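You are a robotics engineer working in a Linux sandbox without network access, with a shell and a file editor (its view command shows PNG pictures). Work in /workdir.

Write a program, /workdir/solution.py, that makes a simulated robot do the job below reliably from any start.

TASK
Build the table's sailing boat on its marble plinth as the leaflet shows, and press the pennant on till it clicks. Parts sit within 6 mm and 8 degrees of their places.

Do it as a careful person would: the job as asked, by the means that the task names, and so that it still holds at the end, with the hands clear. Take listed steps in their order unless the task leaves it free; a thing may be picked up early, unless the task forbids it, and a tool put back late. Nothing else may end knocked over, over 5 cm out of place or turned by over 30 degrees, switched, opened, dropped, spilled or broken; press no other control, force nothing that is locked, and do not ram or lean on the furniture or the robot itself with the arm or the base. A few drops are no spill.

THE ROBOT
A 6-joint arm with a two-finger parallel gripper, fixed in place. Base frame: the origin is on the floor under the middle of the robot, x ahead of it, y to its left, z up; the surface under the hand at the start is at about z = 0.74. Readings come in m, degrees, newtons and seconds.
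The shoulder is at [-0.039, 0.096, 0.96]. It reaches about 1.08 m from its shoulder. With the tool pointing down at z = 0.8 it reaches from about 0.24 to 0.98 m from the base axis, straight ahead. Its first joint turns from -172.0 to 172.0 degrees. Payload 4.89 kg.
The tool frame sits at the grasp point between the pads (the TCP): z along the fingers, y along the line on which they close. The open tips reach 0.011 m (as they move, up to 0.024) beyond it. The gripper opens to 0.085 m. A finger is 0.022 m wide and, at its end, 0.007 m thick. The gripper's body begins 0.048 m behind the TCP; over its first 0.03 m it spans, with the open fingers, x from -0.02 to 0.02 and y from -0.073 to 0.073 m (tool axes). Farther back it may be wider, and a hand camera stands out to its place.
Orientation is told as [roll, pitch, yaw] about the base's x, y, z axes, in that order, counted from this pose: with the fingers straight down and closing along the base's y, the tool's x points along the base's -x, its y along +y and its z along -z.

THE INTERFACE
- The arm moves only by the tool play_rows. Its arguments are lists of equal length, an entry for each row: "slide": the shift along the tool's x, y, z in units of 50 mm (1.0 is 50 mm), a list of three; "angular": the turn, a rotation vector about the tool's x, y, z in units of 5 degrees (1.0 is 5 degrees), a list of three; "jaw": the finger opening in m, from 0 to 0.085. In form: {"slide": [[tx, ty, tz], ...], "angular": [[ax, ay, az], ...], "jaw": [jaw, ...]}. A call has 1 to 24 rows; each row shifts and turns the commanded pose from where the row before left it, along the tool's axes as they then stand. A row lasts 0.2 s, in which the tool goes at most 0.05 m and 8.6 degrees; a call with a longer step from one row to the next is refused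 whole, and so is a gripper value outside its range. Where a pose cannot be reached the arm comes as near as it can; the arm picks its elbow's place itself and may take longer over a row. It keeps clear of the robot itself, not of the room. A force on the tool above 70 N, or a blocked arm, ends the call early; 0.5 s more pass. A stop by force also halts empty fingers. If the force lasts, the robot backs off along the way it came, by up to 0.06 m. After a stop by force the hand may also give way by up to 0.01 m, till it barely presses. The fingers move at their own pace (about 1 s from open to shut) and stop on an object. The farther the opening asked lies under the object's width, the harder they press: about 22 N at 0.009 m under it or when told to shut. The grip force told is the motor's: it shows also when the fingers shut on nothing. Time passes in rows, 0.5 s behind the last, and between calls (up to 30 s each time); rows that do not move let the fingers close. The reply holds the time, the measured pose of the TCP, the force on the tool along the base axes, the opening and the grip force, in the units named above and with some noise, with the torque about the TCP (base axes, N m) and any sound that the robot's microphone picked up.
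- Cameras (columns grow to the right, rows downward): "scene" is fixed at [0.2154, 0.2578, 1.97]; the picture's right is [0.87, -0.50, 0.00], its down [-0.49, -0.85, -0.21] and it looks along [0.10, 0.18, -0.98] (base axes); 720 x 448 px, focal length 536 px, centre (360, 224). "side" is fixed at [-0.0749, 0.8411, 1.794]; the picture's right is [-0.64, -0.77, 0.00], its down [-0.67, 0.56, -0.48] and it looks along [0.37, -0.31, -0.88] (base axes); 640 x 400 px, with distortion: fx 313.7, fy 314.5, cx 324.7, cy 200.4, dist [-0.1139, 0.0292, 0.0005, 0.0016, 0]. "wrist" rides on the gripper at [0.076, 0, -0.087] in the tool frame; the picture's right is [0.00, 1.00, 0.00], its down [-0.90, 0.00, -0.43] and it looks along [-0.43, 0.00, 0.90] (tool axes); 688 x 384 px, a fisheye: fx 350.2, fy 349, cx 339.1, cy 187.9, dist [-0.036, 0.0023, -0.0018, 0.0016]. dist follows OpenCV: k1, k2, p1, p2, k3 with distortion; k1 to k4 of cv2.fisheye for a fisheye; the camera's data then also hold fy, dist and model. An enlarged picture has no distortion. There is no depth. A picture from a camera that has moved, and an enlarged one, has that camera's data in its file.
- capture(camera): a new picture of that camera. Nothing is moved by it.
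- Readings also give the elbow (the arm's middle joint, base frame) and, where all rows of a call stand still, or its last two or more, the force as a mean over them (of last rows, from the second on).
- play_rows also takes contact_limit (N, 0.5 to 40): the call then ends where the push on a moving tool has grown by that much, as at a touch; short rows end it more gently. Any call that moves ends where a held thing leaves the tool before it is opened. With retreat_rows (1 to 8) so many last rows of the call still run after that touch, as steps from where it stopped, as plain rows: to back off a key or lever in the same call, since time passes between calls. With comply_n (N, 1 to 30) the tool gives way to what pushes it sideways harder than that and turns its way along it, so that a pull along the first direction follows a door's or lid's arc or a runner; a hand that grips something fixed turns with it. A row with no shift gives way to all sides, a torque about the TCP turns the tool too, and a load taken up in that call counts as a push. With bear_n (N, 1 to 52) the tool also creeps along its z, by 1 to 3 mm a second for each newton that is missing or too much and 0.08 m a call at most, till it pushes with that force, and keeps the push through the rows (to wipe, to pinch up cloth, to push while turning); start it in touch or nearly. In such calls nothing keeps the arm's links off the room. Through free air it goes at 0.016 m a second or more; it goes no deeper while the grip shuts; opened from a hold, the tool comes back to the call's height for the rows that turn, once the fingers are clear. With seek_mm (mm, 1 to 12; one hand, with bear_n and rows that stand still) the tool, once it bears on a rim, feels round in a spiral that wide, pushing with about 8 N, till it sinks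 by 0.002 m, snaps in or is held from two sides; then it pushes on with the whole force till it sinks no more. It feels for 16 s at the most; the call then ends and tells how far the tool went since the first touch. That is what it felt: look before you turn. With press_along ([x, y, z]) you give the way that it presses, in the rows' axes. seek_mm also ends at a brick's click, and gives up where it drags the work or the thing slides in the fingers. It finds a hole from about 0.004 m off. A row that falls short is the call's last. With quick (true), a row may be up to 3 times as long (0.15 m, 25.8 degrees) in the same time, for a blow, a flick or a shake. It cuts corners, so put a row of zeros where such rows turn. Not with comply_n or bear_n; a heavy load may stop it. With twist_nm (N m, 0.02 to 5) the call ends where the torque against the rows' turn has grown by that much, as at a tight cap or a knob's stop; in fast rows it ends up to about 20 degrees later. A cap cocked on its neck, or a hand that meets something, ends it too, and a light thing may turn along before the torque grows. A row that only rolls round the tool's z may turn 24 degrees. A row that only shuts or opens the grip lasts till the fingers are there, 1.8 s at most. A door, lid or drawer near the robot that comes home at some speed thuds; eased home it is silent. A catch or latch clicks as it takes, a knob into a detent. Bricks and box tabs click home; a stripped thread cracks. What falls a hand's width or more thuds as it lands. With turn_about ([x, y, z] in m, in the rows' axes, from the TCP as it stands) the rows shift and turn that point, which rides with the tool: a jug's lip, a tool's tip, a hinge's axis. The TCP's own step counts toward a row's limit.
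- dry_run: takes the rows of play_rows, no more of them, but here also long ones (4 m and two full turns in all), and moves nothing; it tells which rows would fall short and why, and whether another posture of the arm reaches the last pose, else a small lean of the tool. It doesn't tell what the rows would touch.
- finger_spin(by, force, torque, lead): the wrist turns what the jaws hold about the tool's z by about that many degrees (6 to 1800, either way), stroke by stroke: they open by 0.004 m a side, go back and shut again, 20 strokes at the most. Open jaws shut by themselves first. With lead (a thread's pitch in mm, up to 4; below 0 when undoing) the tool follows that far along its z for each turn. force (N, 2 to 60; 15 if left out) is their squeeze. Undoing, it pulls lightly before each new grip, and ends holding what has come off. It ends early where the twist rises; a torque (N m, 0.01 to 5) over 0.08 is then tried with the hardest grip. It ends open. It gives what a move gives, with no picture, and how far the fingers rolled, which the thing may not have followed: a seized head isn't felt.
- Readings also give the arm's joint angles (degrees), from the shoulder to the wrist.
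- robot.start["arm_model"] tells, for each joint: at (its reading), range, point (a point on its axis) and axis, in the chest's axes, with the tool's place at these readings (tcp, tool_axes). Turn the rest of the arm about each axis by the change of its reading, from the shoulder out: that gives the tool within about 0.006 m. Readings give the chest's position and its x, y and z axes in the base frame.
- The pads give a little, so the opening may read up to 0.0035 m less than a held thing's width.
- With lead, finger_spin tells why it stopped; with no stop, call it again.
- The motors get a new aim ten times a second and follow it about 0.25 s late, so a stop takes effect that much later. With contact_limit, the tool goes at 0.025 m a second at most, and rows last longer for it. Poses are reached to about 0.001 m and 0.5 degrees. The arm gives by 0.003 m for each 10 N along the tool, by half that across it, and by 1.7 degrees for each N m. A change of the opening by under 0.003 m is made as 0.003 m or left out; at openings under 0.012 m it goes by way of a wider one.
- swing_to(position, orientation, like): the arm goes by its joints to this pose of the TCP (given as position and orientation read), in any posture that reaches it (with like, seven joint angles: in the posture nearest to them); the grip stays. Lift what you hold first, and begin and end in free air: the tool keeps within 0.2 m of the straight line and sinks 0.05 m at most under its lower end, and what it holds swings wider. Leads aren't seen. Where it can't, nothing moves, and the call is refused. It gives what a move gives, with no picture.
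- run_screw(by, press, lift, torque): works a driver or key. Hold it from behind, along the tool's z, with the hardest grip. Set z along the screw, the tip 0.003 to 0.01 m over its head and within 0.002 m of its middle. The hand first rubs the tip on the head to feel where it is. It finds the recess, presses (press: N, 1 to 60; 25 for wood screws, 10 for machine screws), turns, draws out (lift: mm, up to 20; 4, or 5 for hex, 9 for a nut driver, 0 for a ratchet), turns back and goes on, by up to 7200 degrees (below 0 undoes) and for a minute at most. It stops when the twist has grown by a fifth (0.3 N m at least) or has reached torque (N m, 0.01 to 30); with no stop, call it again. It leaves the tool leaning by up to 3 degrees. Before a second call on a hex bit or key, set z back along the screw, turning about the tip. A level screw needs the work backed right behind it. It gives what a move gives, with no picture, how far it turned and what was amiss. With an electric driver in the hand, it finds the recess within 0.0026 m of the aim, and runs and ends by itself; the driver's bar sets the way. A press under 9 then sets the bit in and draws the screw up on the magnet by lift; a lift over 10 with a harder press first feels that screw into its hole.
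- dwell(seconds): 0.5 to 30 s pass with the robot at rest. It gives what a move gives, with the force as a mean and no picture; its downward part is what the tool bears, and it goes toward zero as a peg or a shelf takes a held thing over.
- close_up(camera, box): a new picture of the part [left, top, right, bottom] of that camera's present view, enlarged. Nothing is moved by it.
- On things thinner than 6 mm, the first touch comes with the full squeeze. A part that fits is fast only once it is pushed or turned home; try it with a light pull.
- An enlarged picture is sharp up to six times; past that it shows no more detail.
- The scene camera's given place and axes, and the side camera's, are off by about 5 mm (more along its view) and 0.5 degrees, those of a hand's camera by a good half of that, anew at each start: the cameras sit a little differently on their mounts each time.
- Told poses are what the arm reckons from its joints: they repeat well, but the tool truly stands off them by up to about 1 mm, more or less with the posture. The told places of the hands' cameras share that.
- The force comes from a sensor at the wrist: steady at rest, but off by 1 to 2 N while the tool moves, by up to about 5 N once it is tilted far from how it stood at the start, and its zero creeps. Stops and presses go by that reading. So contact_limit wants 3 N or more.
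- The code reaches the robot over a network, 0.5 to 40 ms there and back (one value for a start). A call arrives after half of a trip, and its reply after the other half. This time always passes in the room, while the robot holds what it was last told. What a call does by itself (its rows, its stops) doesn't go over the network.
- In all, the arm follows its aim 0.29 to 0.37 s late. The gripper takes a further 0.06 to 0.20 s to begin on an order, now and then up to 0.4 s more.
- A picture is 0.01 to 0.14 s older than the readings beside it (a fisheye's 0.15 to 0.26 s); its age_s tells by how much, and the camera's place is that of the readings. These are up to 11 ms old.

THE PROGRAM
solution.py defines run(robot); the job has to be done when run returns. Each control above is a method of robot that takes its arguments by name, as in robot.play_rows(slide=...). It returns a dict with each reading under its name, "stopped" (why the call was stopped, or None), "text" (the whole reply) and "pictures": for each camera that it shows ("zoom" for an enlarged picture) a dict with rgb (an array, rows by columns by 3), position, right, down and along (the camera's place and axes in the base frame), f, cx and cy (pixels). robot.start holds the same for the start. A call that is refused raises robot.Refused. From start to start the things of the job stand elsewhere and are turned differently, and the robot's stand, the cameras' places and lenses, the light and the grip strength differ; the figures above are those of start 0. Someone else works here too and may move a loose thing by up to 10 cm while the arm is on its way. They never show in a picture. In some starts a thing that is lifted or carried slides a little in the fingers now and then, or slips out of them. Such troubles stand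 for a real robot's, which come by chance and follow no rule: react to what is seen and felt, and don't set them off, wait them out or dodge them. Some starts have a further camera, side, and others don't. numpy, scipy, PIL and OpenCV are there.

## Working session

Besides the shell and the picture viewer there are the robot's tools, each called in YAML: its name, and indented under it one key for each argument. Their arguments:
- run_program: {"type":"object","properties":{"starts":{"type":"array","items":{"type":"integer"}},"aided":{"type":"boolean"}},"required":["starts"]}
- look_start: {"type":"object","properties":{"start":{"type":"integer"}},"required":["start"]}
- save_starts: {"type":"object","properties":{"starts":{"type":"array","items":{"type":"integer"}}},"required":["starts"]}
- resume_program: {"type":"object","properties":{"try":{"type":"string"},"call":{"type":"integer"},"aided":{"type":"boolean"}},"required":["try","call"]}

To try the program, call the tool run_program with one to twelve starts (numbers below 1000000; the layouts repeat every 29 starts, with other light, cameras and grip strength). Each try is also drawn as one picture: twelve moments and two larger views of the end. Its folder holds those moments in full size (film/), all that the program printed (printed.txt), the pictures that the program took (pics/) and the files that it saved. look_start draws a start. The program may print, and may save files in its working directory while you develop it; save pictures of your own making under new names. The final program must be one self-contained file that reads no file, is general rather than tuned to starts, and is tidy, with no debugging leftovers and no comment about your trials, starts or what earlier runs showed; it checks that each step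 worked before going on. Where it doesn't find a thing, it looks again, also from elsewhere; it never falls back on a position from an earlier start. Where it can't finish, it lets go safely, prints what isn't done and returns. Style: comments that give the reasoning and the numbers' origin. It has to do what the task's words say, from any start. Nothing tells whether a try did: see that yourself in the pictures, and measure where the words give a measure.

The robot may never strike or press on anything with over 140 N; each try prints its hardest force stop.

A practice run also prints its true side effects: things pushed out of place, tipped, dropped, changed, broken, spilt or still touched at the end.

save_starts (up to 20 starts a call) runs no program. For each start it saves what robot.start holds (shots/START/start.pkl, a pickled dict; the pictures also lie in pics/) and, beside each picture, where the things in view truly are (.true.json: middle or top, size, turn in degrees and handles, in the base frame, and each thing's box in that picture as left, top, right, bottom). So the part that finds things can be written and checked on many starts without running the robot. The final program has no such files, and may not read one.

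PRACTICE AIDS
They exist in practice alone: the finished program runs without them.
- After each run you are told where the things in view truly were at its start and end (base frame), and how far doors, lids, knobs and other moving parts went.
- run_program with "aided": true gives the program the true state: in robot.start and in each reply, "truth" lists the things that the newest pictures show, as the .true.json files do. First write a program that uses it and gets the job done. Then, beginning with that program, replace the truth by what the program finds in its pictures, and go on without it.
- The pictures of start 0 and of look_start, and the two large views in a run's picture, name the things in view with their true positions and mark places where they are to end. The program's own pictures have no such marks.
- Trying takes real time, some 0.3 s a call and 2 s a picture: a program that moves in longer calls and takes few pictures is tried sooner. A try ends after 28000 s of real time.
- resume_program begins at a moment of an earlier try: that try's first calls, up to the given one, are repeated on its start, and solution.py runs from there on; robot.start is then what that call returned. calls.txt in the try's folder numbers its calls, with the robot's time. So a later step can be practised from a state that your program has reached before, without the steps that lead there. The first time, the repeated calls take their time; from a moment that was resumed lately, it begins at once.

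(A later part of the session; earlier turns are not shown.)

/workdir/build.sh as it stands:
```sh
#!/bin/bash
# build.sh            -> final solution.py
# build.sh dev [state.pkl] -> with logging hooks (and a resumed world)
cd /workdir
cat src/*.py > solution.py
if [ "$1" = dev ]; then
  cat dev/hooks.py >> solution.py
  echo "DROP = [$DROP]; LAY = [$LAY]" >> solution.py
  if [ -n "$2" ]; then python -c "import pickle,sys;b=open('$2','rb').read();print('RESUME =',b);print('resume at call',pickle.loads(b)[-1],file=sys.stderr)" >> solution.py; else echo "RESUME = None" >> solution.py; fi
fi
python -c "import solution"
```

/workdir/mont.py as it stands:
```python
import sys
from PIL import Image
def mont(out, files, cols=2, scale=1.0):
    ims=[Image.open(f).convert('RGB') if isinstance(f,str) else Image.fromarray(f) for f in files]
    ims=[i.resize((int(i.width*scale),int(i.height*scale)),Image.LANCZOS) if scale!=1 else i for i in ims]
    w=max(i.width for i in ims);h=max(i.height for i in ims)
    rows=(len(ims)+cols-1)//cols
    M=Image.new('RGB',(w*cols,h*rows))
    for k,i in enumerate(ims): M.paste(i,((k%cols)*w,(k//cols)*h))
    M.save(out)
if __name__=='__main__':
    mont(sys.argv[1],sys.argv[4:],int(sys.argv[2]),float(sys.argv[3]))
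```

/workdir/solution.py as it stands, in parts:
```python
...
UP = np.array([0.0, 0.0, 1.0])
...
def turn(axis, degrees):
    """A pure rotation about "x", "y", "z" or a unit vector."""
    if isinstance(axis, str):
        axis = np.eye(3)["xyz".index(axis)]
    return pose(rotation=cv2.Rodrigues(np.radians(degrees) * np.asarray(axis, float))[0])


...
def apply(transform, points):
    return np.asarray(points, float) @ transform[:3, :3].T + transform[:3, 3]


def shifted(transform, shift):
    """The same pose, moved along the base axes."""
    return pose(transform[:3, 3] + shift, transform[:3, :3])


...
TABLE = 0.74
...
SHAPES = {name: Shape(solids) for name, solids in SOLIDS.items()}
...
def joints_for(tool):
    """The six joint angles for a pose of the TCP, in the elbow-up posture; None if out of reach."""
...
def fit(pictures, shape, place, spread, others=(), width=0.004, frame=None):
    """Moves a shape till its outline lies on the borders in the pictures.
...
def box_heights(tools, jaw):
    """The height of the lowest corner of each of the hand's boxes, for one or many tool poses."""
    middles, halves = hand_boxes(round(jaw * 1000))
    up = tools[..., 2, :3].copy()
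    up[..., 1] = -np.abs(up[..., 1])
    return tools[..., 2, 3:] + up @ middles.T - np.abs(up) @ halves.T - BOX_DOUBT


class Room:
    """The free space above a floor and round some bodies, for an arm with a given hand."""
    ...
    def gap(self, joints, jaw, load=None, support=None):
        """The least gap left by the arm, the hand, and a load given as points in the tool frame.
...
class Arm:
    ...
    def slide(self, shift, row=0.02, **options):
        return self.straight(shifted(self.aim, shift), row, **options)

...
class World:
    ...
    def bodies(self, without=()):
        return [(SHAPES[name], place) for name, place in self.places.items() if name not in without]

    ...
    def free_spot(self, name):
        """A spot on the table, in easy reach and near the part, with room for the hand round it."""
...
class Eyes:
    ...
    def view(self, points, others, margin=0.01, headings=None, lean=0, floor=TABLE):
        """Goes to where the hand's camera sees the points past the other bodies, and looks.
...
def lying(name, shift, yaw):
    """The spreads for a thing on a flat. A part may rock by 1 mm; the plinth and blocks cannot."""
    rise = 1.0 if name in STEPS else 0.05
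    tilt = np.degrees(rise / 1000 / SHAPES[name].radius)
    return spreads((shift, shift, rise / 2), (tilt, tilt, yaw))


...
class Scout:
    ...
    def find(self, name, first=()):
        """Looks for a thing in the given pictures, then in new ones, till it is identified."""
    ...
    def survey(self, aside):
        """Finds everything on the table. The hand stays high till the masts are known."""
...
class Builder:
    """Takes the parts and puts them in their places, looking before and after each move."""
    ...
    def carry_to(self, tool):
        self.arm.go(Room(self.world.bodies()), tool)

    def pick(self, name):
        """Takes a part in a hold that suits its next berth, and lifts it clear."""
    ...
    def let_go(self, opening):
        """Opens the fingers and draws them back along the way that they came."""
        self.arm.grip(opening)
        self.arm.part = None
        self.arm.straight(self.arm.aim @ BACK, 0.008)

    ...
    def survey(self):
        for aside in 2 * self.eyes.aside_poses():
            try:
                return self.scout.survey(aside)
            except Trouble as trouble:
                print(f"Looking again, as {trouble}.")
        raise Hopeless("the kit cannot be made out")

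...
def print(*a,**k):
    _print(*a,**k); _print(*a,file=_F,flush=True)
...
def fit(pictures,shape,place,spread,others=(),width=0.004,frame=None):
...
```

View /workdir/v/a.png

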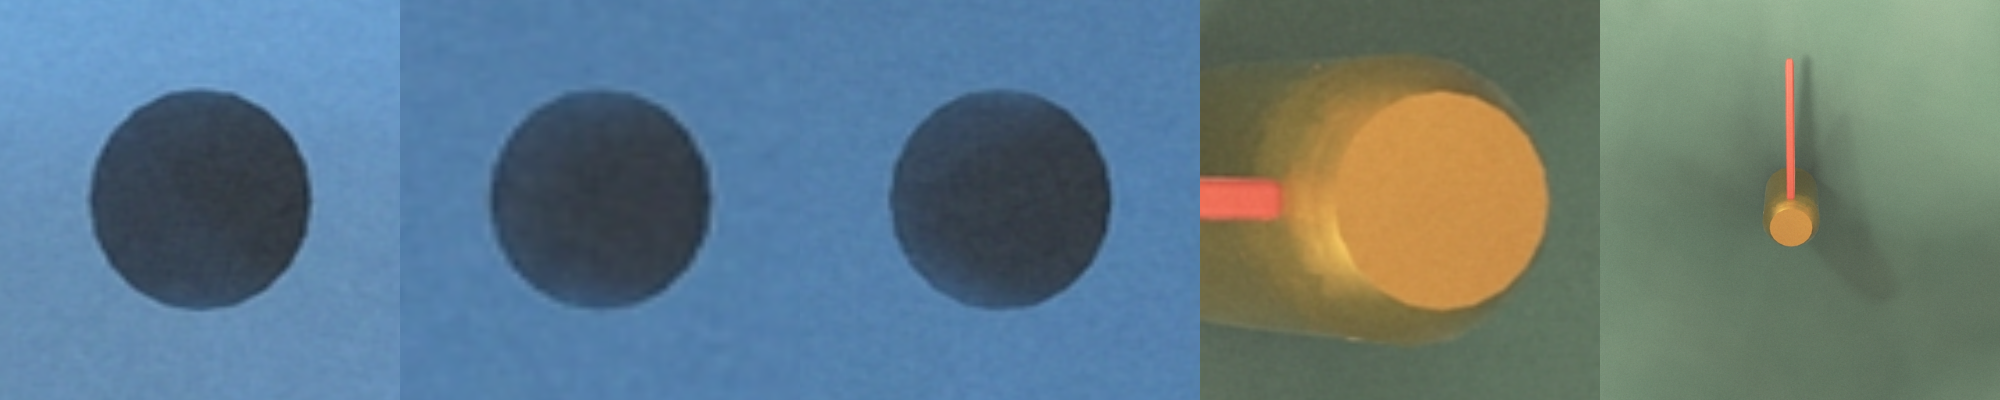

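```bash
cd /workdir && cat src/55_arm.py && cat src/65_holds.py
```

```text
# --------------------------------------------------------------------------- driving the arm

OPEN = 0.085
EMPTY = 0.0012        # a smaller opening holds nothing: the thinnest piece of the kit has 2 mm


class Trouble(Exception):
    """A step did not work out; whoever catches this looks again and tries anew."""


class Hopeless(Exception):
    """There is nothing left to try."""


class Arm:
    """Turns poses into rows. Rows add up on the commanded pose, so `aim` keeps track of that."""

    def __init__(self, robot):
        self.robot = robot
        self.reply = robot.start
        self.aim = self.tool
        self.jaw = min(self.width, OPEN)
        self.still = True
        self.clicked = False
        self.part = None          # the name of the part that it holds
        self.hold = None          # the tool's pose in that part's frame

    @property
    def tool(self):
        """The measured pose of the TCP."""
        rotation = Rotation.from_euler("xyz", self.reply["orientation"], degrees=True).as_matrix()
        return pose(self.reply["position"], rotation * (-1, 1, -1))

    @property
    def joints(self):
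        return np.delete(self.reply["joint angles"], 2)       # the third reading is no joint

    @property
    def width(self):
        return max(0.0, self.reply["grip_width"])

    @property
    def held_place(self):
        return self.tool @ inverse(self.hold)

    @property
    def load(self):
        """The held part's points in the tool frame, if there is one."""
        return apply(inverse(self.hold), SHAPES[self.part].cloud) if self.part else None

    def carried(self, tool):
        """The held part as a body, with the tool at the given pose."""
        return [(SHAPES[self.part], tool @ inverse(self.hold))] if self.part else []

    def check_held(self):
        if self.part and (self.width < EMPTY or "left the tool" in self.reply["text"]):
            name, self.part = self.part, None
            raise Trouble(f"the {name} has slipped out of the fingers")

    def note(self, reply):
        self.reply = reply
        self.clicked |= "snap" in reply["text"] or "click" in reply["text"]

    def play(self, poses, **options):
        """Goes through the poses, a row each. Returns why it stopped early, or None."""
        rows = []
        for last, one in zip([self.aim, *poses], poses):        # a row takes 0.05 m and 8.6 degrees
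            shift, swing = difference(last, one)
            count = int(max(shift / 0.049, swing / 8.4)) + 1
            rows += [between(last, one, (k + 1) / count) for k in range(count)]
        for begin in range(0, len(rows), 24):
            chunk = [self.aim, *rows[begin:begin + 24]]
            steps = np.array([as_step(inverse(a) @ b) for a, b in zip(chunk, chunk[1:])])
            self.note(self.robot.play_rows(slide=(steps[:, :3] / 0.05).tolist(),
                                           angular=(np.degrees(steps[:, 3:]) / 5).tolist(),
                                           jaw=[float(self.jaw)] * len(steps), **options))
            self.aim, self.still = chunk[-1], False
            fell_short = "out of reach" in self.reply["text"]
            if stopped := self.reply["stopped"] or (fell_short and "fell short"):
                # A touch leaves the commanded turn as it was; other stops take the measured one.
                touch = "on the row's line" in stopped and not np.any(np.abs(steps[:, 3:]) > 1e-4)
                self.aim = pose(self.tool[:3, 3], (self.aim if touch else self.tool)[:3, :3])
                return stopped
        return None

    def straight(self, target, row=0.02, **options):
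        """Goes straight to a commanded pose, in rows of at most the given length."""
        shift, swing = difference(self.aim, target)
        count = int(max(shift / row, swing / min(7.0, row * 500))) + 1
        poses = [between(self.aim, target, (k + 1) / count) for k in range(count)]
        return self.play(poses, **options)

    def slide(self, shift, row=0.02, **options):
        return self.straight(shifted(self.aim, shift), row, **options)

    def reach(self, target, row=0.01, within=0.0003, point=(0, 0, 0)):
        """Brings the measured pose to the target, making up for the play in the joints.

        Turns are only reached to 0.5 degrees, which is 1.7 mm at the main mast's foot. So what
        is left of them is made up for by a shift, at the point of the tool frame that matters.
        """
        self.straight(target, row)
        spot = pose(point)
        for _ in range(4):
            error = as_step(inverse(self.tool @ spot) @ target @ spot)
            error[3:] *= np.degrees(np.linalg.norm(error[3:])) > 0.6
            if np.linalg.norm(error[:3]) < within and not error[3:].any():
                break
            self.straight(self.aim @ spot @ nudge(0.9 * error) @ inverse(spot), row)

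    def go(self, room, target, opening=OPEN):
        """Goes to a pose by a free way; empty fingers take their new opening on the way."""
        if not self.part:
            self.jaw = opening
        # `aim` drifts off the true commanded pose. A measured turn is good to 0.5 degrees only,
        # so it counts half.
        self.aim = pose(self.tool[:3, 3], between(self.aim, self.tool, 0.5)[:3, :3])
        goal, jaw = joints_for(target), max(self.jaw, self.width)
        rows = goal is not None and room.path(self.joints, goal, jaw, self.load)
        if not rows:
            raise Trouble("there is no free way for the arm")
        stopped = self.play(rows)
        self.check_held()
        if stopped:
            raise Trouble(f"the arm {stopped}")

    def grip(self, opening):
        self.jaw = float(np.clip(opening, 0, OPEN))
        self.play([self.aim])

    def rest(self):
        """Lets the arm come to rest, since a picture is up to 0.26 s older than its readings."""
        if not self.still:
            self.feel()

    def feel(self):
        """The force on the tool at rest. Its zero depends on the tilt, so only changes count."""
        self.note(self.robot.dwell(seconds=0.5))
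        self.still = True
        return np.array(self.reply["mean force"])


# --------------------------------------------------------------------------- choosing holds

ALONG, ACROSS = (1, 0, 0), (0, 1, 0)


def round_pinches(middle, axis, angles, width, cost=0.0):
    """Pinches on something round, turned about its axis from the one across the boat."""
    return [(middle, turn(axis, angle)[:3, 1], width, cost + abs(angle) / 150) for angle in angles]


def mast_pinches(z, cost=0.0):
    return round_pinches((0, 0, z), "z", (0, -15, 15, -35, 35), 11, cost)


def neck_pinches(*heights):
    """Pinches on a square tenon, near either of its sides: these reach a sail that lies flat."""
    return [((0, y, z), ALONG, 8, 1) for y in (-2.5, 2.5) for z in heights]


def flag_pinch(yaw):
    """A pinch from the flag's tip to the far side of the pennant's cap."""
    closing = turn("z", yaw)[:3, 0]
    return (0, 0, 11.5) - 16.5 * closing, closing, 48, 1


# Where a part can be pinched: the middle between the pads (mm), the line on which they close,
# the width there (mm), and a cost that puts the firmest pinches first. The dear ones serve to
# fetch a part out of a tight spot, or to stand it up again if it has fallen.
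PINCHES = {
    "hull": [((x, 0, -7), ACROSS, 58, abs(x) / 40) for x in (0, -20, 20)]
    + [((-28, 0, 6), ALONG, 8, 2), ((-10, 0, -23), UP, 46, 1)],
    "cabin": [((x, 0, 12), ACROSS, 36, abs(x + 23) / 60) for x in (-23, -45, 0)]
    + [((-23, 0, 10), ALONG, 78, 1), ((-23, 0, 10), UP, 20, 1)],
    "lifebuoy": [((0, 0, 5.3), turn("z", yaw)[:3, 1], 36, 0) for yaw in range(0, 180, 15)],
    # The wheel rolls off single spokes, so each pad takes two.
    "wheel": round_pinches((-8, 0, 23.5), "x", (-22.5, 22.5, -67.5, 67.5), 32.3, 0.2)
    + [((-1.9, 0, 21), ALONG, 15.8, 0), ((0, 0, -12), ACROSS, 8, 1), ((-4, 0, 9.2), UP, 62.5, 2)]
    + [((1.5, 0, z), ACROSS, 12, 0.5) for z in (6, 22)],
    "rudder": [((-13, 0, 7.3), ALONG, 42, 0.1), ((-13, 0, 7.3), UP, 15.4, 1)]
    + [((x, 0, 7.3), ACROSS, 12, 0) for x in (-13, 0)],
    "mizzen": mast_pinches(102) + mast_pinches(85, 0.1) + neck_pinches(9, 13),
    "jib": [((0, 0, 22), ACROSS, 8, 0), ((-22, 0, 75), ACROSS, 4.2, 1)] + neck_pinches(10, 14),
    "main sail": mast_pinches(157) + mast_pinches(135, 0.1) + neck_pinches(20, 28),
    "pennant": round_pinches((0, 0, 11), "z", (0, -15, 15, -35, 35), 15)
    + [flag_pinch(-9), flag_pinch(9), ((0, 0, 11), UP, 22, 1)],
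}
APPROACH = 0.05       # the hand comes in along its own axis over this distance
SHOVE = 0.05          # how far a part is pushed when no hold reaches it
EXTRA_LEG = 2.0       # the cost of setting a part down and taking it anew


@lru_cache(maxsize=None)
def all_holds(name):
    """Every pinch at every lean and depth: tool poses in the part's frame, widths and costs."""
    tools, widths, costs = [], [], []
    for middle, closing, width, cost in PINCHES[name]:
        tip = finger_reach(width / 1000)
        for lean, flip in product(range(0, 360, 10), (0, 180)):
            frame = pose(np.array(middle) / 1000) @ tipping(ACROSS, closing)
            frame = frame @ turn("y", lean) @ turn("z", flip)
            for aside, depth in product((0, -4, 4, -7, 7), (2, 4, 7, 11, 15)):
                tools.append(frame @ pose((aside / 1000, 0, depth / 1000 - tip)))
                widths.append(width / 1000)
                costs.append(cost + 1.5 / depth + 1.5 / (11 - abs(aside)))     # off the pad's edges
    return np.array(tools), np.array(widths), np.array(costs)


def openings(width):
    """The usual opening round a part, and a narrow one. Under 0.012 m the jaws make a detour."""
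    return [min(OPEN, max(width + 2 * side, 0.014)) for side in (0.006, 0.003)]


@lru_cache(maxsize=None)
def fits_in_hand(name, index):
    """Whether both pads and nothing else meet the part, in the hold and on the way into it."""
    tools, widths, _ = all_holds(name)
    back, width = inverse(tools[index]), widths[index]
    points = apply(back, SHAPES[name].cloud)
    if hand_gap(points, width + 0.003) < 0.0009 or any(
            hand_gap(points + (0, 0, way), openings(width)[1]) < 0.002 for way in (0.015, 0.03)):
        return False
    # A pad that lands 1.5 mm off must not press on a sail either: that would jam the tenon.
    x, y, z = apply(back, SHAPES[name].fine_cloud).T
    inside = np.minimum(0.011 - np.abs(x), 0.019 - np.abs(z - finger_reach(width) + 0.019))
    if np.any(np.abs(np.abs(y[inside > -0.0015]) - width / 2 - 0.01) < 0.0095):
        return False
    gripped = y[(inside > 0.0015) & (np.abs(y) < width / 2 + 0.001)]
    return len(gripped) > 0 and np.ptp(gripped) > width - 0.0025


def tenon_in_sight(name, hold, width):
    """The share of the tenon's tip that the hand's camera sees in a hold."""
    tip = box((-4, 4), (-4, 4), (1.5 - TENON,)) / 1000
    bodies = [(SHAPES[name], np.eye(4)), (hand_shape(round(width * 1000)), hold)]
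    return in_sight(apply(hold, CAMERA[:3, 3]), tip, bodies)


def pushed(points, spot, shift):
    """Where the points of a thing on the table are, at five stages of a push on one spot.

    Friction resists turning about as inertia would, so the thing turns as in a blow.
    """
    stages, step = [], shift / 5
    for _ in range(5):
        arms = (points - points.mean(0))[:, :2]
        x, y, _ = spot - points.mean(0)
        swing = (x * step[1] - y * step[0]) / (np.sum(arms ** 2) / len(arms) + x ** 2 + y ** 2)
        points = apply(pose(spot + step) @ turn("z", np.degrees(swing)), points - spot)
        spot = spot + step
        stages.append(points)
    return stages


class Planner:
    """Finds the hold, and if need be the stops on the way, that bring a part to its seat."""

    def __init__(self, world, name, failed=()):
        self.world, self.name = world, name
        self.tools, self.widths, self.costs = all_holds(name)
        for hold in failed:       # holds like one that has failed are tried last
            alike = np.linalg.norm(self.tools[:, :3] - hold[:3], axis=1) < (0.4, 0.4, 0.4, 0.012)
            self.costs = self.costs + 0.8 * alike.all(1)
        self.room = Room(world.bodies([name]))
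        self.rough_costs, self.visits = {}, {}

    def support(self, berth):
        """The height of the flat that the part stands on; a masthead has none."""
        place = self.world.place_of(berth)
        if berth.carrier == "main sail":
            return TABLE
        if self.name in WITH_TENON and berth.entry:
            return place[2, 3]
        return apply(place, SHAPES[self.name].corners)[:, 2].min()

    def tip_height(self, berth, holds, width):
        """How far the fingertips stay above that flat, in one hold or in many."""
        heights = box_heights(self.world.place_of(berth) @ holds, width)
        return heights[..., :TIP_BOXES].min(-1) - self.support(berth)

    def drop(self, berth):
        """How far short of its seat a part may be let go: once a tenon is well in, it slides on."""
        return 0.008 if self.name in WITH_TENON and berth.entry else 0.0

    def rough(self, berth, drop=0.0):
        """For all holds at a berth: a cost for the lean, and for the fingertips' want of room."""
        if (berth, drop) not in self.rough_costs:
            tools = self.world.place_of(berth) @ self.tools
            lean = np.degrees(np.arccos(np.clip(-tools[:, 2, 2], -1, 1)))
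            height = np.zeros(len(tools))
            for width in np.unique(self.widths):
                same = self.widths == width
                height[same] = np.where(box_heights(tools[same], width).min(1) < TABLE - drop, -1,
                                        self.tip_height(berth, self.tools[same], width))
            cost = 0.5 * (lean / 45) ** 2 + (lean > 63) + np.where(
                height > 0.0014, (0.0008 / np.maximum(height, 1e-4)) ** 2, 1.5 - height / 0.005)
            possible = (lean < 82) & (height > 0.0014 - drop)
            self.rough_costs[berth, drop] = np.where(possible, cost, np.inf)
        return self.rough_costs[berth, drop]

    def visit(self, berth, hold, width):
        """The least gap as the hand comes to a berth and leaves it, and the opening to use."""
        tool = self.world.place_of(berth) @ hold
        backed = [joints_for(tool @ pose((0, 0, -back))) for back in (0, 0.015, 0.03, APPROACH)]
        raised = [joints_for(shifted(tool, k * (berth.entry + 0.02) * UP)) for k in (0.5, 1)]
        if any(joints is None for joints in backed + raised):
            return -1.0, None
        if np.ptp([joints[5] for joints in backed + raised]) > 90:      # the wrist would unwind
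            return -1.0, None
        support = self.support(berth)

        def least(postures, jaw):
            return min(self.room.gap(joints, jaw, support=support) for joints in postures)

        carried = least(raised, width)
        if carried < 0.001:
            return carried, None
        wide, narrow = openings(width)
        gap = min(carried, least(backed, wide))
        if gap < 0.004:
            other = min(carried, least(backed, narrow))
            if other > gap + 0.001:
                return other, narrow
        return gap, wide

    def tightness(self, berth, index):
        """A cost for the gaps that a hold leaves at a berth."""
        if (berth, index) not in self.visits:
            gap, _ = self.visit(berth, self.tools[index], self.widths[index])
            self.visits[berth, index] = 0.5 * (0.005 / gap) ** 2 if gap > 0.0018 else np.inf
        return self.visits[berth, index]

    def leg(self, source, target, bound=np.inf):
        """The cheapest hold that serves at both berths, as (cost, index), if it beats the bound."""
        rough = self.costs + self.rough(source) + self.rough(target, self.drop(target))
        best = bound, None
        for index in np.argsort(rough):
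            cost = rough[index]
            if cost >= best[0] - 0.1:         # a gain this small is not worth looking for
                break
            if not fits_in_hand(self.name, index):
                continue
            if self.name in WITH_TENON and target.entry:
                seen = tenon_in_sight(self.name, self.tools[index], self.widths[index])
                cost += 3 * max(0, 0.5 - seen)
            for berth in (target, source):
                if cost < best[0]:
                    cost += self.tightness(berth, index)
            if cost < best[0]:
                best = cost, index
        return best

    def fallback(self, hold, width):
        """The best berth that a part can be put in with the hold that the hand has on it now."""
        for berths in (STEPS[self.name], self.holes(), self.table_berths()):
            usable = [berth for berth in berths if self.serves(berth, hold, width)]
            if usable:
                return max(usable, key=lambda berth: -(self.world.place_of(berth) @ hold)[2, 2])
        return None

    def serves(self, berth, hold, width):
        """Whether a hold will do at a berth; a part may fall 2 mm."""
        return (self.tip_height(berth, hold, width) > -0.002 - self.drop(berth)
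                and self.visit(berth, hold, width)[0] > 0.001)

    def takes_part(self, berth):
        """Whether the part has room at a berth; the rudder's blade has to hang beside the block."""
        cloud = SHAPES[self.name].cloud
        hanging = apply(berth.offset, cloud[(cloud[:, 2] < -0.002) & (cloud[:, 0] < -0.006)])
        over_block = np.all(np.abs(hanging[:, :2]) < SHAPES[berth.carrier].high[:2] + 0.002, axis=1)
        standing = apply(self.world.place_of(berth), cloud[cloud[:, 2] > 0.006])
        return not over_block.any() and self.room.tree.query(standing)[0].min() > 0.004

    def holes(self):
        """The places on the blocks where the part can be set down for a while."""
        return ([berth for berth in spare_berths(self.name) if self.takes_part(berth)]
                + (PENNANT_PROPS if self.name == "pennant" else []))

    def table_berths(self):
        """The ways in which the part can be laid down on a free spot."""
        spot = pose(self.world.free_spot(self.name))
        return [Berth(None, spot @ turn("z", yaw) @ rest)
                for rest in RESTS[self.name] for yaw in range(0, 360, 45)]

    def route(self, source):
        """The first leg of the best way from a berth to the seat: (hold, berth), or None."""
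        best = np.inf, None, None
        reached = {goal: 0.0 for goal in STEPS[self.name]}      # berths, and the cost from each on
        stops = None
        for _ in range(4):
            for berth, onward in sorted(reached.items(), key=itemgetter(1)):
                cost, index = self.leg(source, berth, best[0] - onward)
                if index is not None:
                    best = cost + onward, index, berth
            if best[0] < min(reached.values()) + EXTRA_LEG + 1.5:
                break
            stops = self.holes() + self.table_berths() if stops is None else stops
            further = {}
            for stop in stops:
                extra = EXTRA_LEG + (0 if stop.carrier else 1)      # a hole holds it more surely
                least = best[0] - extra - 0.5
                for berth, onward in reached.items():
                    cost, index = self.leg(stop, berth, least - onward)
                    if index is not None:
                        least = cost + onward
                        further[stop] = least + extra
            reached, stops = further, [stop for stop in stops if stop not in further]
            if not reached:
                break
        return None if best[1] is None else best[1:]

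    def pushes(self):
        """The pushes that take a loose part to more open table: (cost, start and heading) pairs."""
        points = apply(self.world.places[self.name], SHAPES[self.name].cloud)
        points = some(points[points[:, 2] > points[:, 2].min() + 0.003], 300)
        for yaw in range(0, 360, 20):
            frame = pose(points.mean(0)) @ turn("z", yaw)
            ahead, aside, _ = apply(inverse(frame), points).T
            for lane in np.arange(aside.min() + 0.005, aside.max(), 0.012):
                tip = frame @ pose((ahead[np.abs(aside - lane) < 0.011].min(), lane, 0))
                stages = pushed(points, tip[:3, 3], SHOVE * tip[:3, 0])
                gaps = self.room.tree.query(stages, distance_upper_bound=0.08)[0]
                if np.min(gaps[1:]) > 0.002 and self.world.on_cloth(stages[-1].mean(0)) > 0.05:
                    yield abs(lane) / 10 - np.minimum(gaps[-1], 0.08).mean(), tip

    def shove(self, earlier):
        """How to push a loose part with shut fingers, unlike some earlier pushes: (tool, shift)."""
        whole, support = Room(self.world.bodies()), self.support(self.world.berth_now(self.name))
        attitudes = list(product((0, -30, 30, -55, 55), (0, -25, 25, -50), range(0, 360, 90)))
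        options = []
        for cost, tip in self.pushes():
            for roll, lean, spin in attitudes:
                tool = tip @ turn("x", 180 + roll) @ turn("y", lean) @ turn("z", spin)
                tool = shifted(tool @ pose((0, 0, -finger_reach(0))), -0.016 * tip[:3, 0])
                tool = shifted(tool, (support + 0.003 - box_heights(tool, 0).min()) * UP)
                tried = sum(np.linalg.norm((tool - other)[:3, 3]) < 0.02 for other in earlier)
                options.append((cost + (abs(roll) + abs(lean)) / 6000 + 0.03 * tried,
                                (tool, (SHOVE + 0.005) * tip[:3, 0])))

        def blocked(option):
            tool, shift = option
            checks = [(whole, tool @ pose((0, 0, -back))) for back in (0, 0.02, APPROACH)]
            checks += [(self.room, shifted(tool, share * shift)) for share in (0.3, 0.6, 1)]
            checks += [(self.room, shifted(tool, 0.8 * shift) @ pose((0, 0, -APPROACH)))]
            free = all((joints := joints_for(one)) is not None
                       and room.gap(joints, 0, support=support) > 0.002 for room, one in checks)
            return 0 if free else np.inf

        return cheapest(options, blocked)
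```

```bash
cd /workdir && ./build.sh dev runs/030_start58/state_mainsail.pkl && cat >> solution.py <<'E'

def _work(s):
    s.survey(); arm=s.arm; w=s.world
    s.pick('pennant')
    spot=w.free_spot('pennant')
    tool=None
    for yaw in range(0,360,30):
        t=turn('z',yaw)@turn('y',180+60)
        pts=apply(t,arm.load); t=shifted(t,spot-pts.mean(0))
        t=shifted(t,(TABLE+.012-min(box_heights(t,.04).min(),apply(t,arm.load)[:,2].min()))*UP)
        j=joints_for(t)
        if j is not None and Room(w.bodies()).gap(j,.04)>.005: tool=t; break
    s.carry_to(tool); arm.slide(-.008*UP,.002,contact_limit=4); s.let_go(.04)
    s.scout.find('pennant')
    for rep in range(2):
        pl=w.places['pennant']; print('place',pl)
        z=pl[:3,2]; h=np.degrees(np.arctan2(z[1],z[0]))
        for hd in (h,h+180,h+30,h-30):
            p=s.eyes.view(apply(pl,SHAPES['pennant'].cloud),w.bodies(['pennant']),.005,[hd],30)
            fit([p],SHAPES['pennant'],pl,lying('pennant',2,3),w.bodies(['pennant']))
        break
Builder.work=_work
E
```

```text
resume at call 386
```

resume_program:
  try: "030_start58"
  call: 386
  aided: true

```text
start 58: the program ran to its end; ended at 757 s after 59 calls; force stops 0; side effects: none; picture: runs/038_start58/film.png
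truly, at the start (base frame, m): boat hull middle [0.327, 0.724, 0.771], turned 126.0 degrees; blue cabin middle [0.787, 0.045, 0.75], turned -19.0 degrees; red lifebuoy middle [0.023, 0.821, 0.745], turned -62.0 degrees; steering wheel middle [0.055, 0.67, 0.748], turned 14.0 degrees; boat rudder middle [0.67, 0.378, 0.746], turned -53.0 degrees; blue mizzen sail middle [0.242, 0.52, 0.816], turned -34.0 degrees; orange jib sail middle [0.656, 0.205, 0.83], turned -33.0 degrees; white main sail middle [0.265, 0.589, 0.846], turned -34.0 degrees; red pennant middle [0.647, 0.128, 0.781], turned -33.0 degrees; sail block middle [0.238, 0.565, 0.755], turned -34.0 degrees
truly, at the end (base frame, m): boat hull middle [0.435, 0.421, 0.801], turned -45.0 degrees; blue cabin middle [0.429, 0.426, 0.826], turned -45.0 degrees; red lifebuoy middle [0.483, 0.372, 0.822], turned 45.0 degrees; steering wheel middle [0.385, 0.471, 0.825], turned -45.0 degrees; boat rudder middle [0.319, 0.538, 0.81], turned -45.0 degrees; blue mizzen sail middle [0.342, 0.515, 0.861], turned -45.0 degrees; orange jib sail middle [0.491, 0.364, 0.876], turned -45.0 degrees; white main sail middle [0.41, 0.446, 0.892], turned -45.0 degrees; red pennant middle [0.229, 0.351, 0.745], turned -24.0 degrees
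place [[ 0.9   0.13  0.41  0.24]
 [-0.4  -0.05  0.91  0.33]
 [ 0.14 -0.99  0.01  0.75]
 [ 0.    0.    0.    1.  ]]
The boat is built, and its pennant has clicked.
```

```bash
cd /workdir && grep -a "fit#" runs/038_start58/log.txt | tail -14 | cut -c1-150; python mont.py v/a.png 4 0.6 $(ls runs/038_start58/f*_pennant.jpg | tail -4) $(ls runs/038_start58/pics/*zoom.png | tail -4)
```

```text
[424   720]   fit#16 pennant q=0.06 d=0.91 moved [ 0.8   0.53 -0.01] [0.07 0.02 0.3 ] err [ 374.21 -116.36   35.83]
[424   720]   fit#17 pennant q=0.00 d=0.96 moved [0. 0. 0.] [0. 0. 0.] err [ 411.74 -149.56   35.82]
[424   720]   fit#18 pennant q=0.02 d=0.91 moved [-1.21  0.09  0.01] [-0.   -0.07 -0.04] err [ 367.6  -107.24   35.83]
[424   720]   fit#19 pennant q=0.08 d=0.91 moved [-0.37  0.33  0.01] [ 0.03 -0.01  0.51] err [ 373.9  -116.2    35.82]
[430   731]   fit#20 pennant q=0.86 d=0.03 moved [ 0.4  -0.16 -1.63] [0.22 3.08 0.96] err [0.31 0.2  0.42]
[430   731]   fit#21 pennant q=0.63 d=0.48 moved [0.27 0.29 0.64] [ 2.32 -1.37 -1.61] err [0.74 1.34 0.12]
[430   731]   fit#22 pennant q=0.31 d=0.69 moved [ 0.52 -0.29 -0.17] [ 0.4   0.47 -2.31] err [ 1.   -1.15  5.97]
[430   731]   fit#23 pennant q=0.21 d=0.76 moved [-1.03  0.61 -0.03] [-0.22  0.11 -0.07] err [-1.68 -2.92  6.  ]
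[430   731]   fit#24 pennant q=0.20 d=0.92 moved [1.13 1.29 0.07] [ 0.32 -0.14  2.36] err [ 0.51 -7.4   5.97]
[430   731]   fit#25 pennant q=0.63 d=0.46 moved [ 0.3   0.26 -0.69] [ 1.78 -1.25 -0.5 ] err [0.79 1.14 0.52]
[433   734] fit#26 pennant q=0.86 d=0.13 moved [-0.2   0.07 -0.39] [-0.5   0.15 -0.68] err [ 0.07 -0.06  0.03]
[437   742] fit#27 pennant q=0.75 d=0.26 moved [ 0.32 -0.52  0.73] [-1.1   0.28 -0.99] err [0.98 0.78 0.51]
[441   750] fit#28 pennant q=0.79 d=0.27 moved [ 0.28 -0.18 -0.25] [-0.42  0.36 -0.83] err [ 0.58 -0.08  0.33]
[444   754] fit#29 pennant q=0.95 d=0.03 moved [-0.57  0.19 -0.45] [-0.15 -0.41  0.32] err [-0.48 -0.06  0.21]
```

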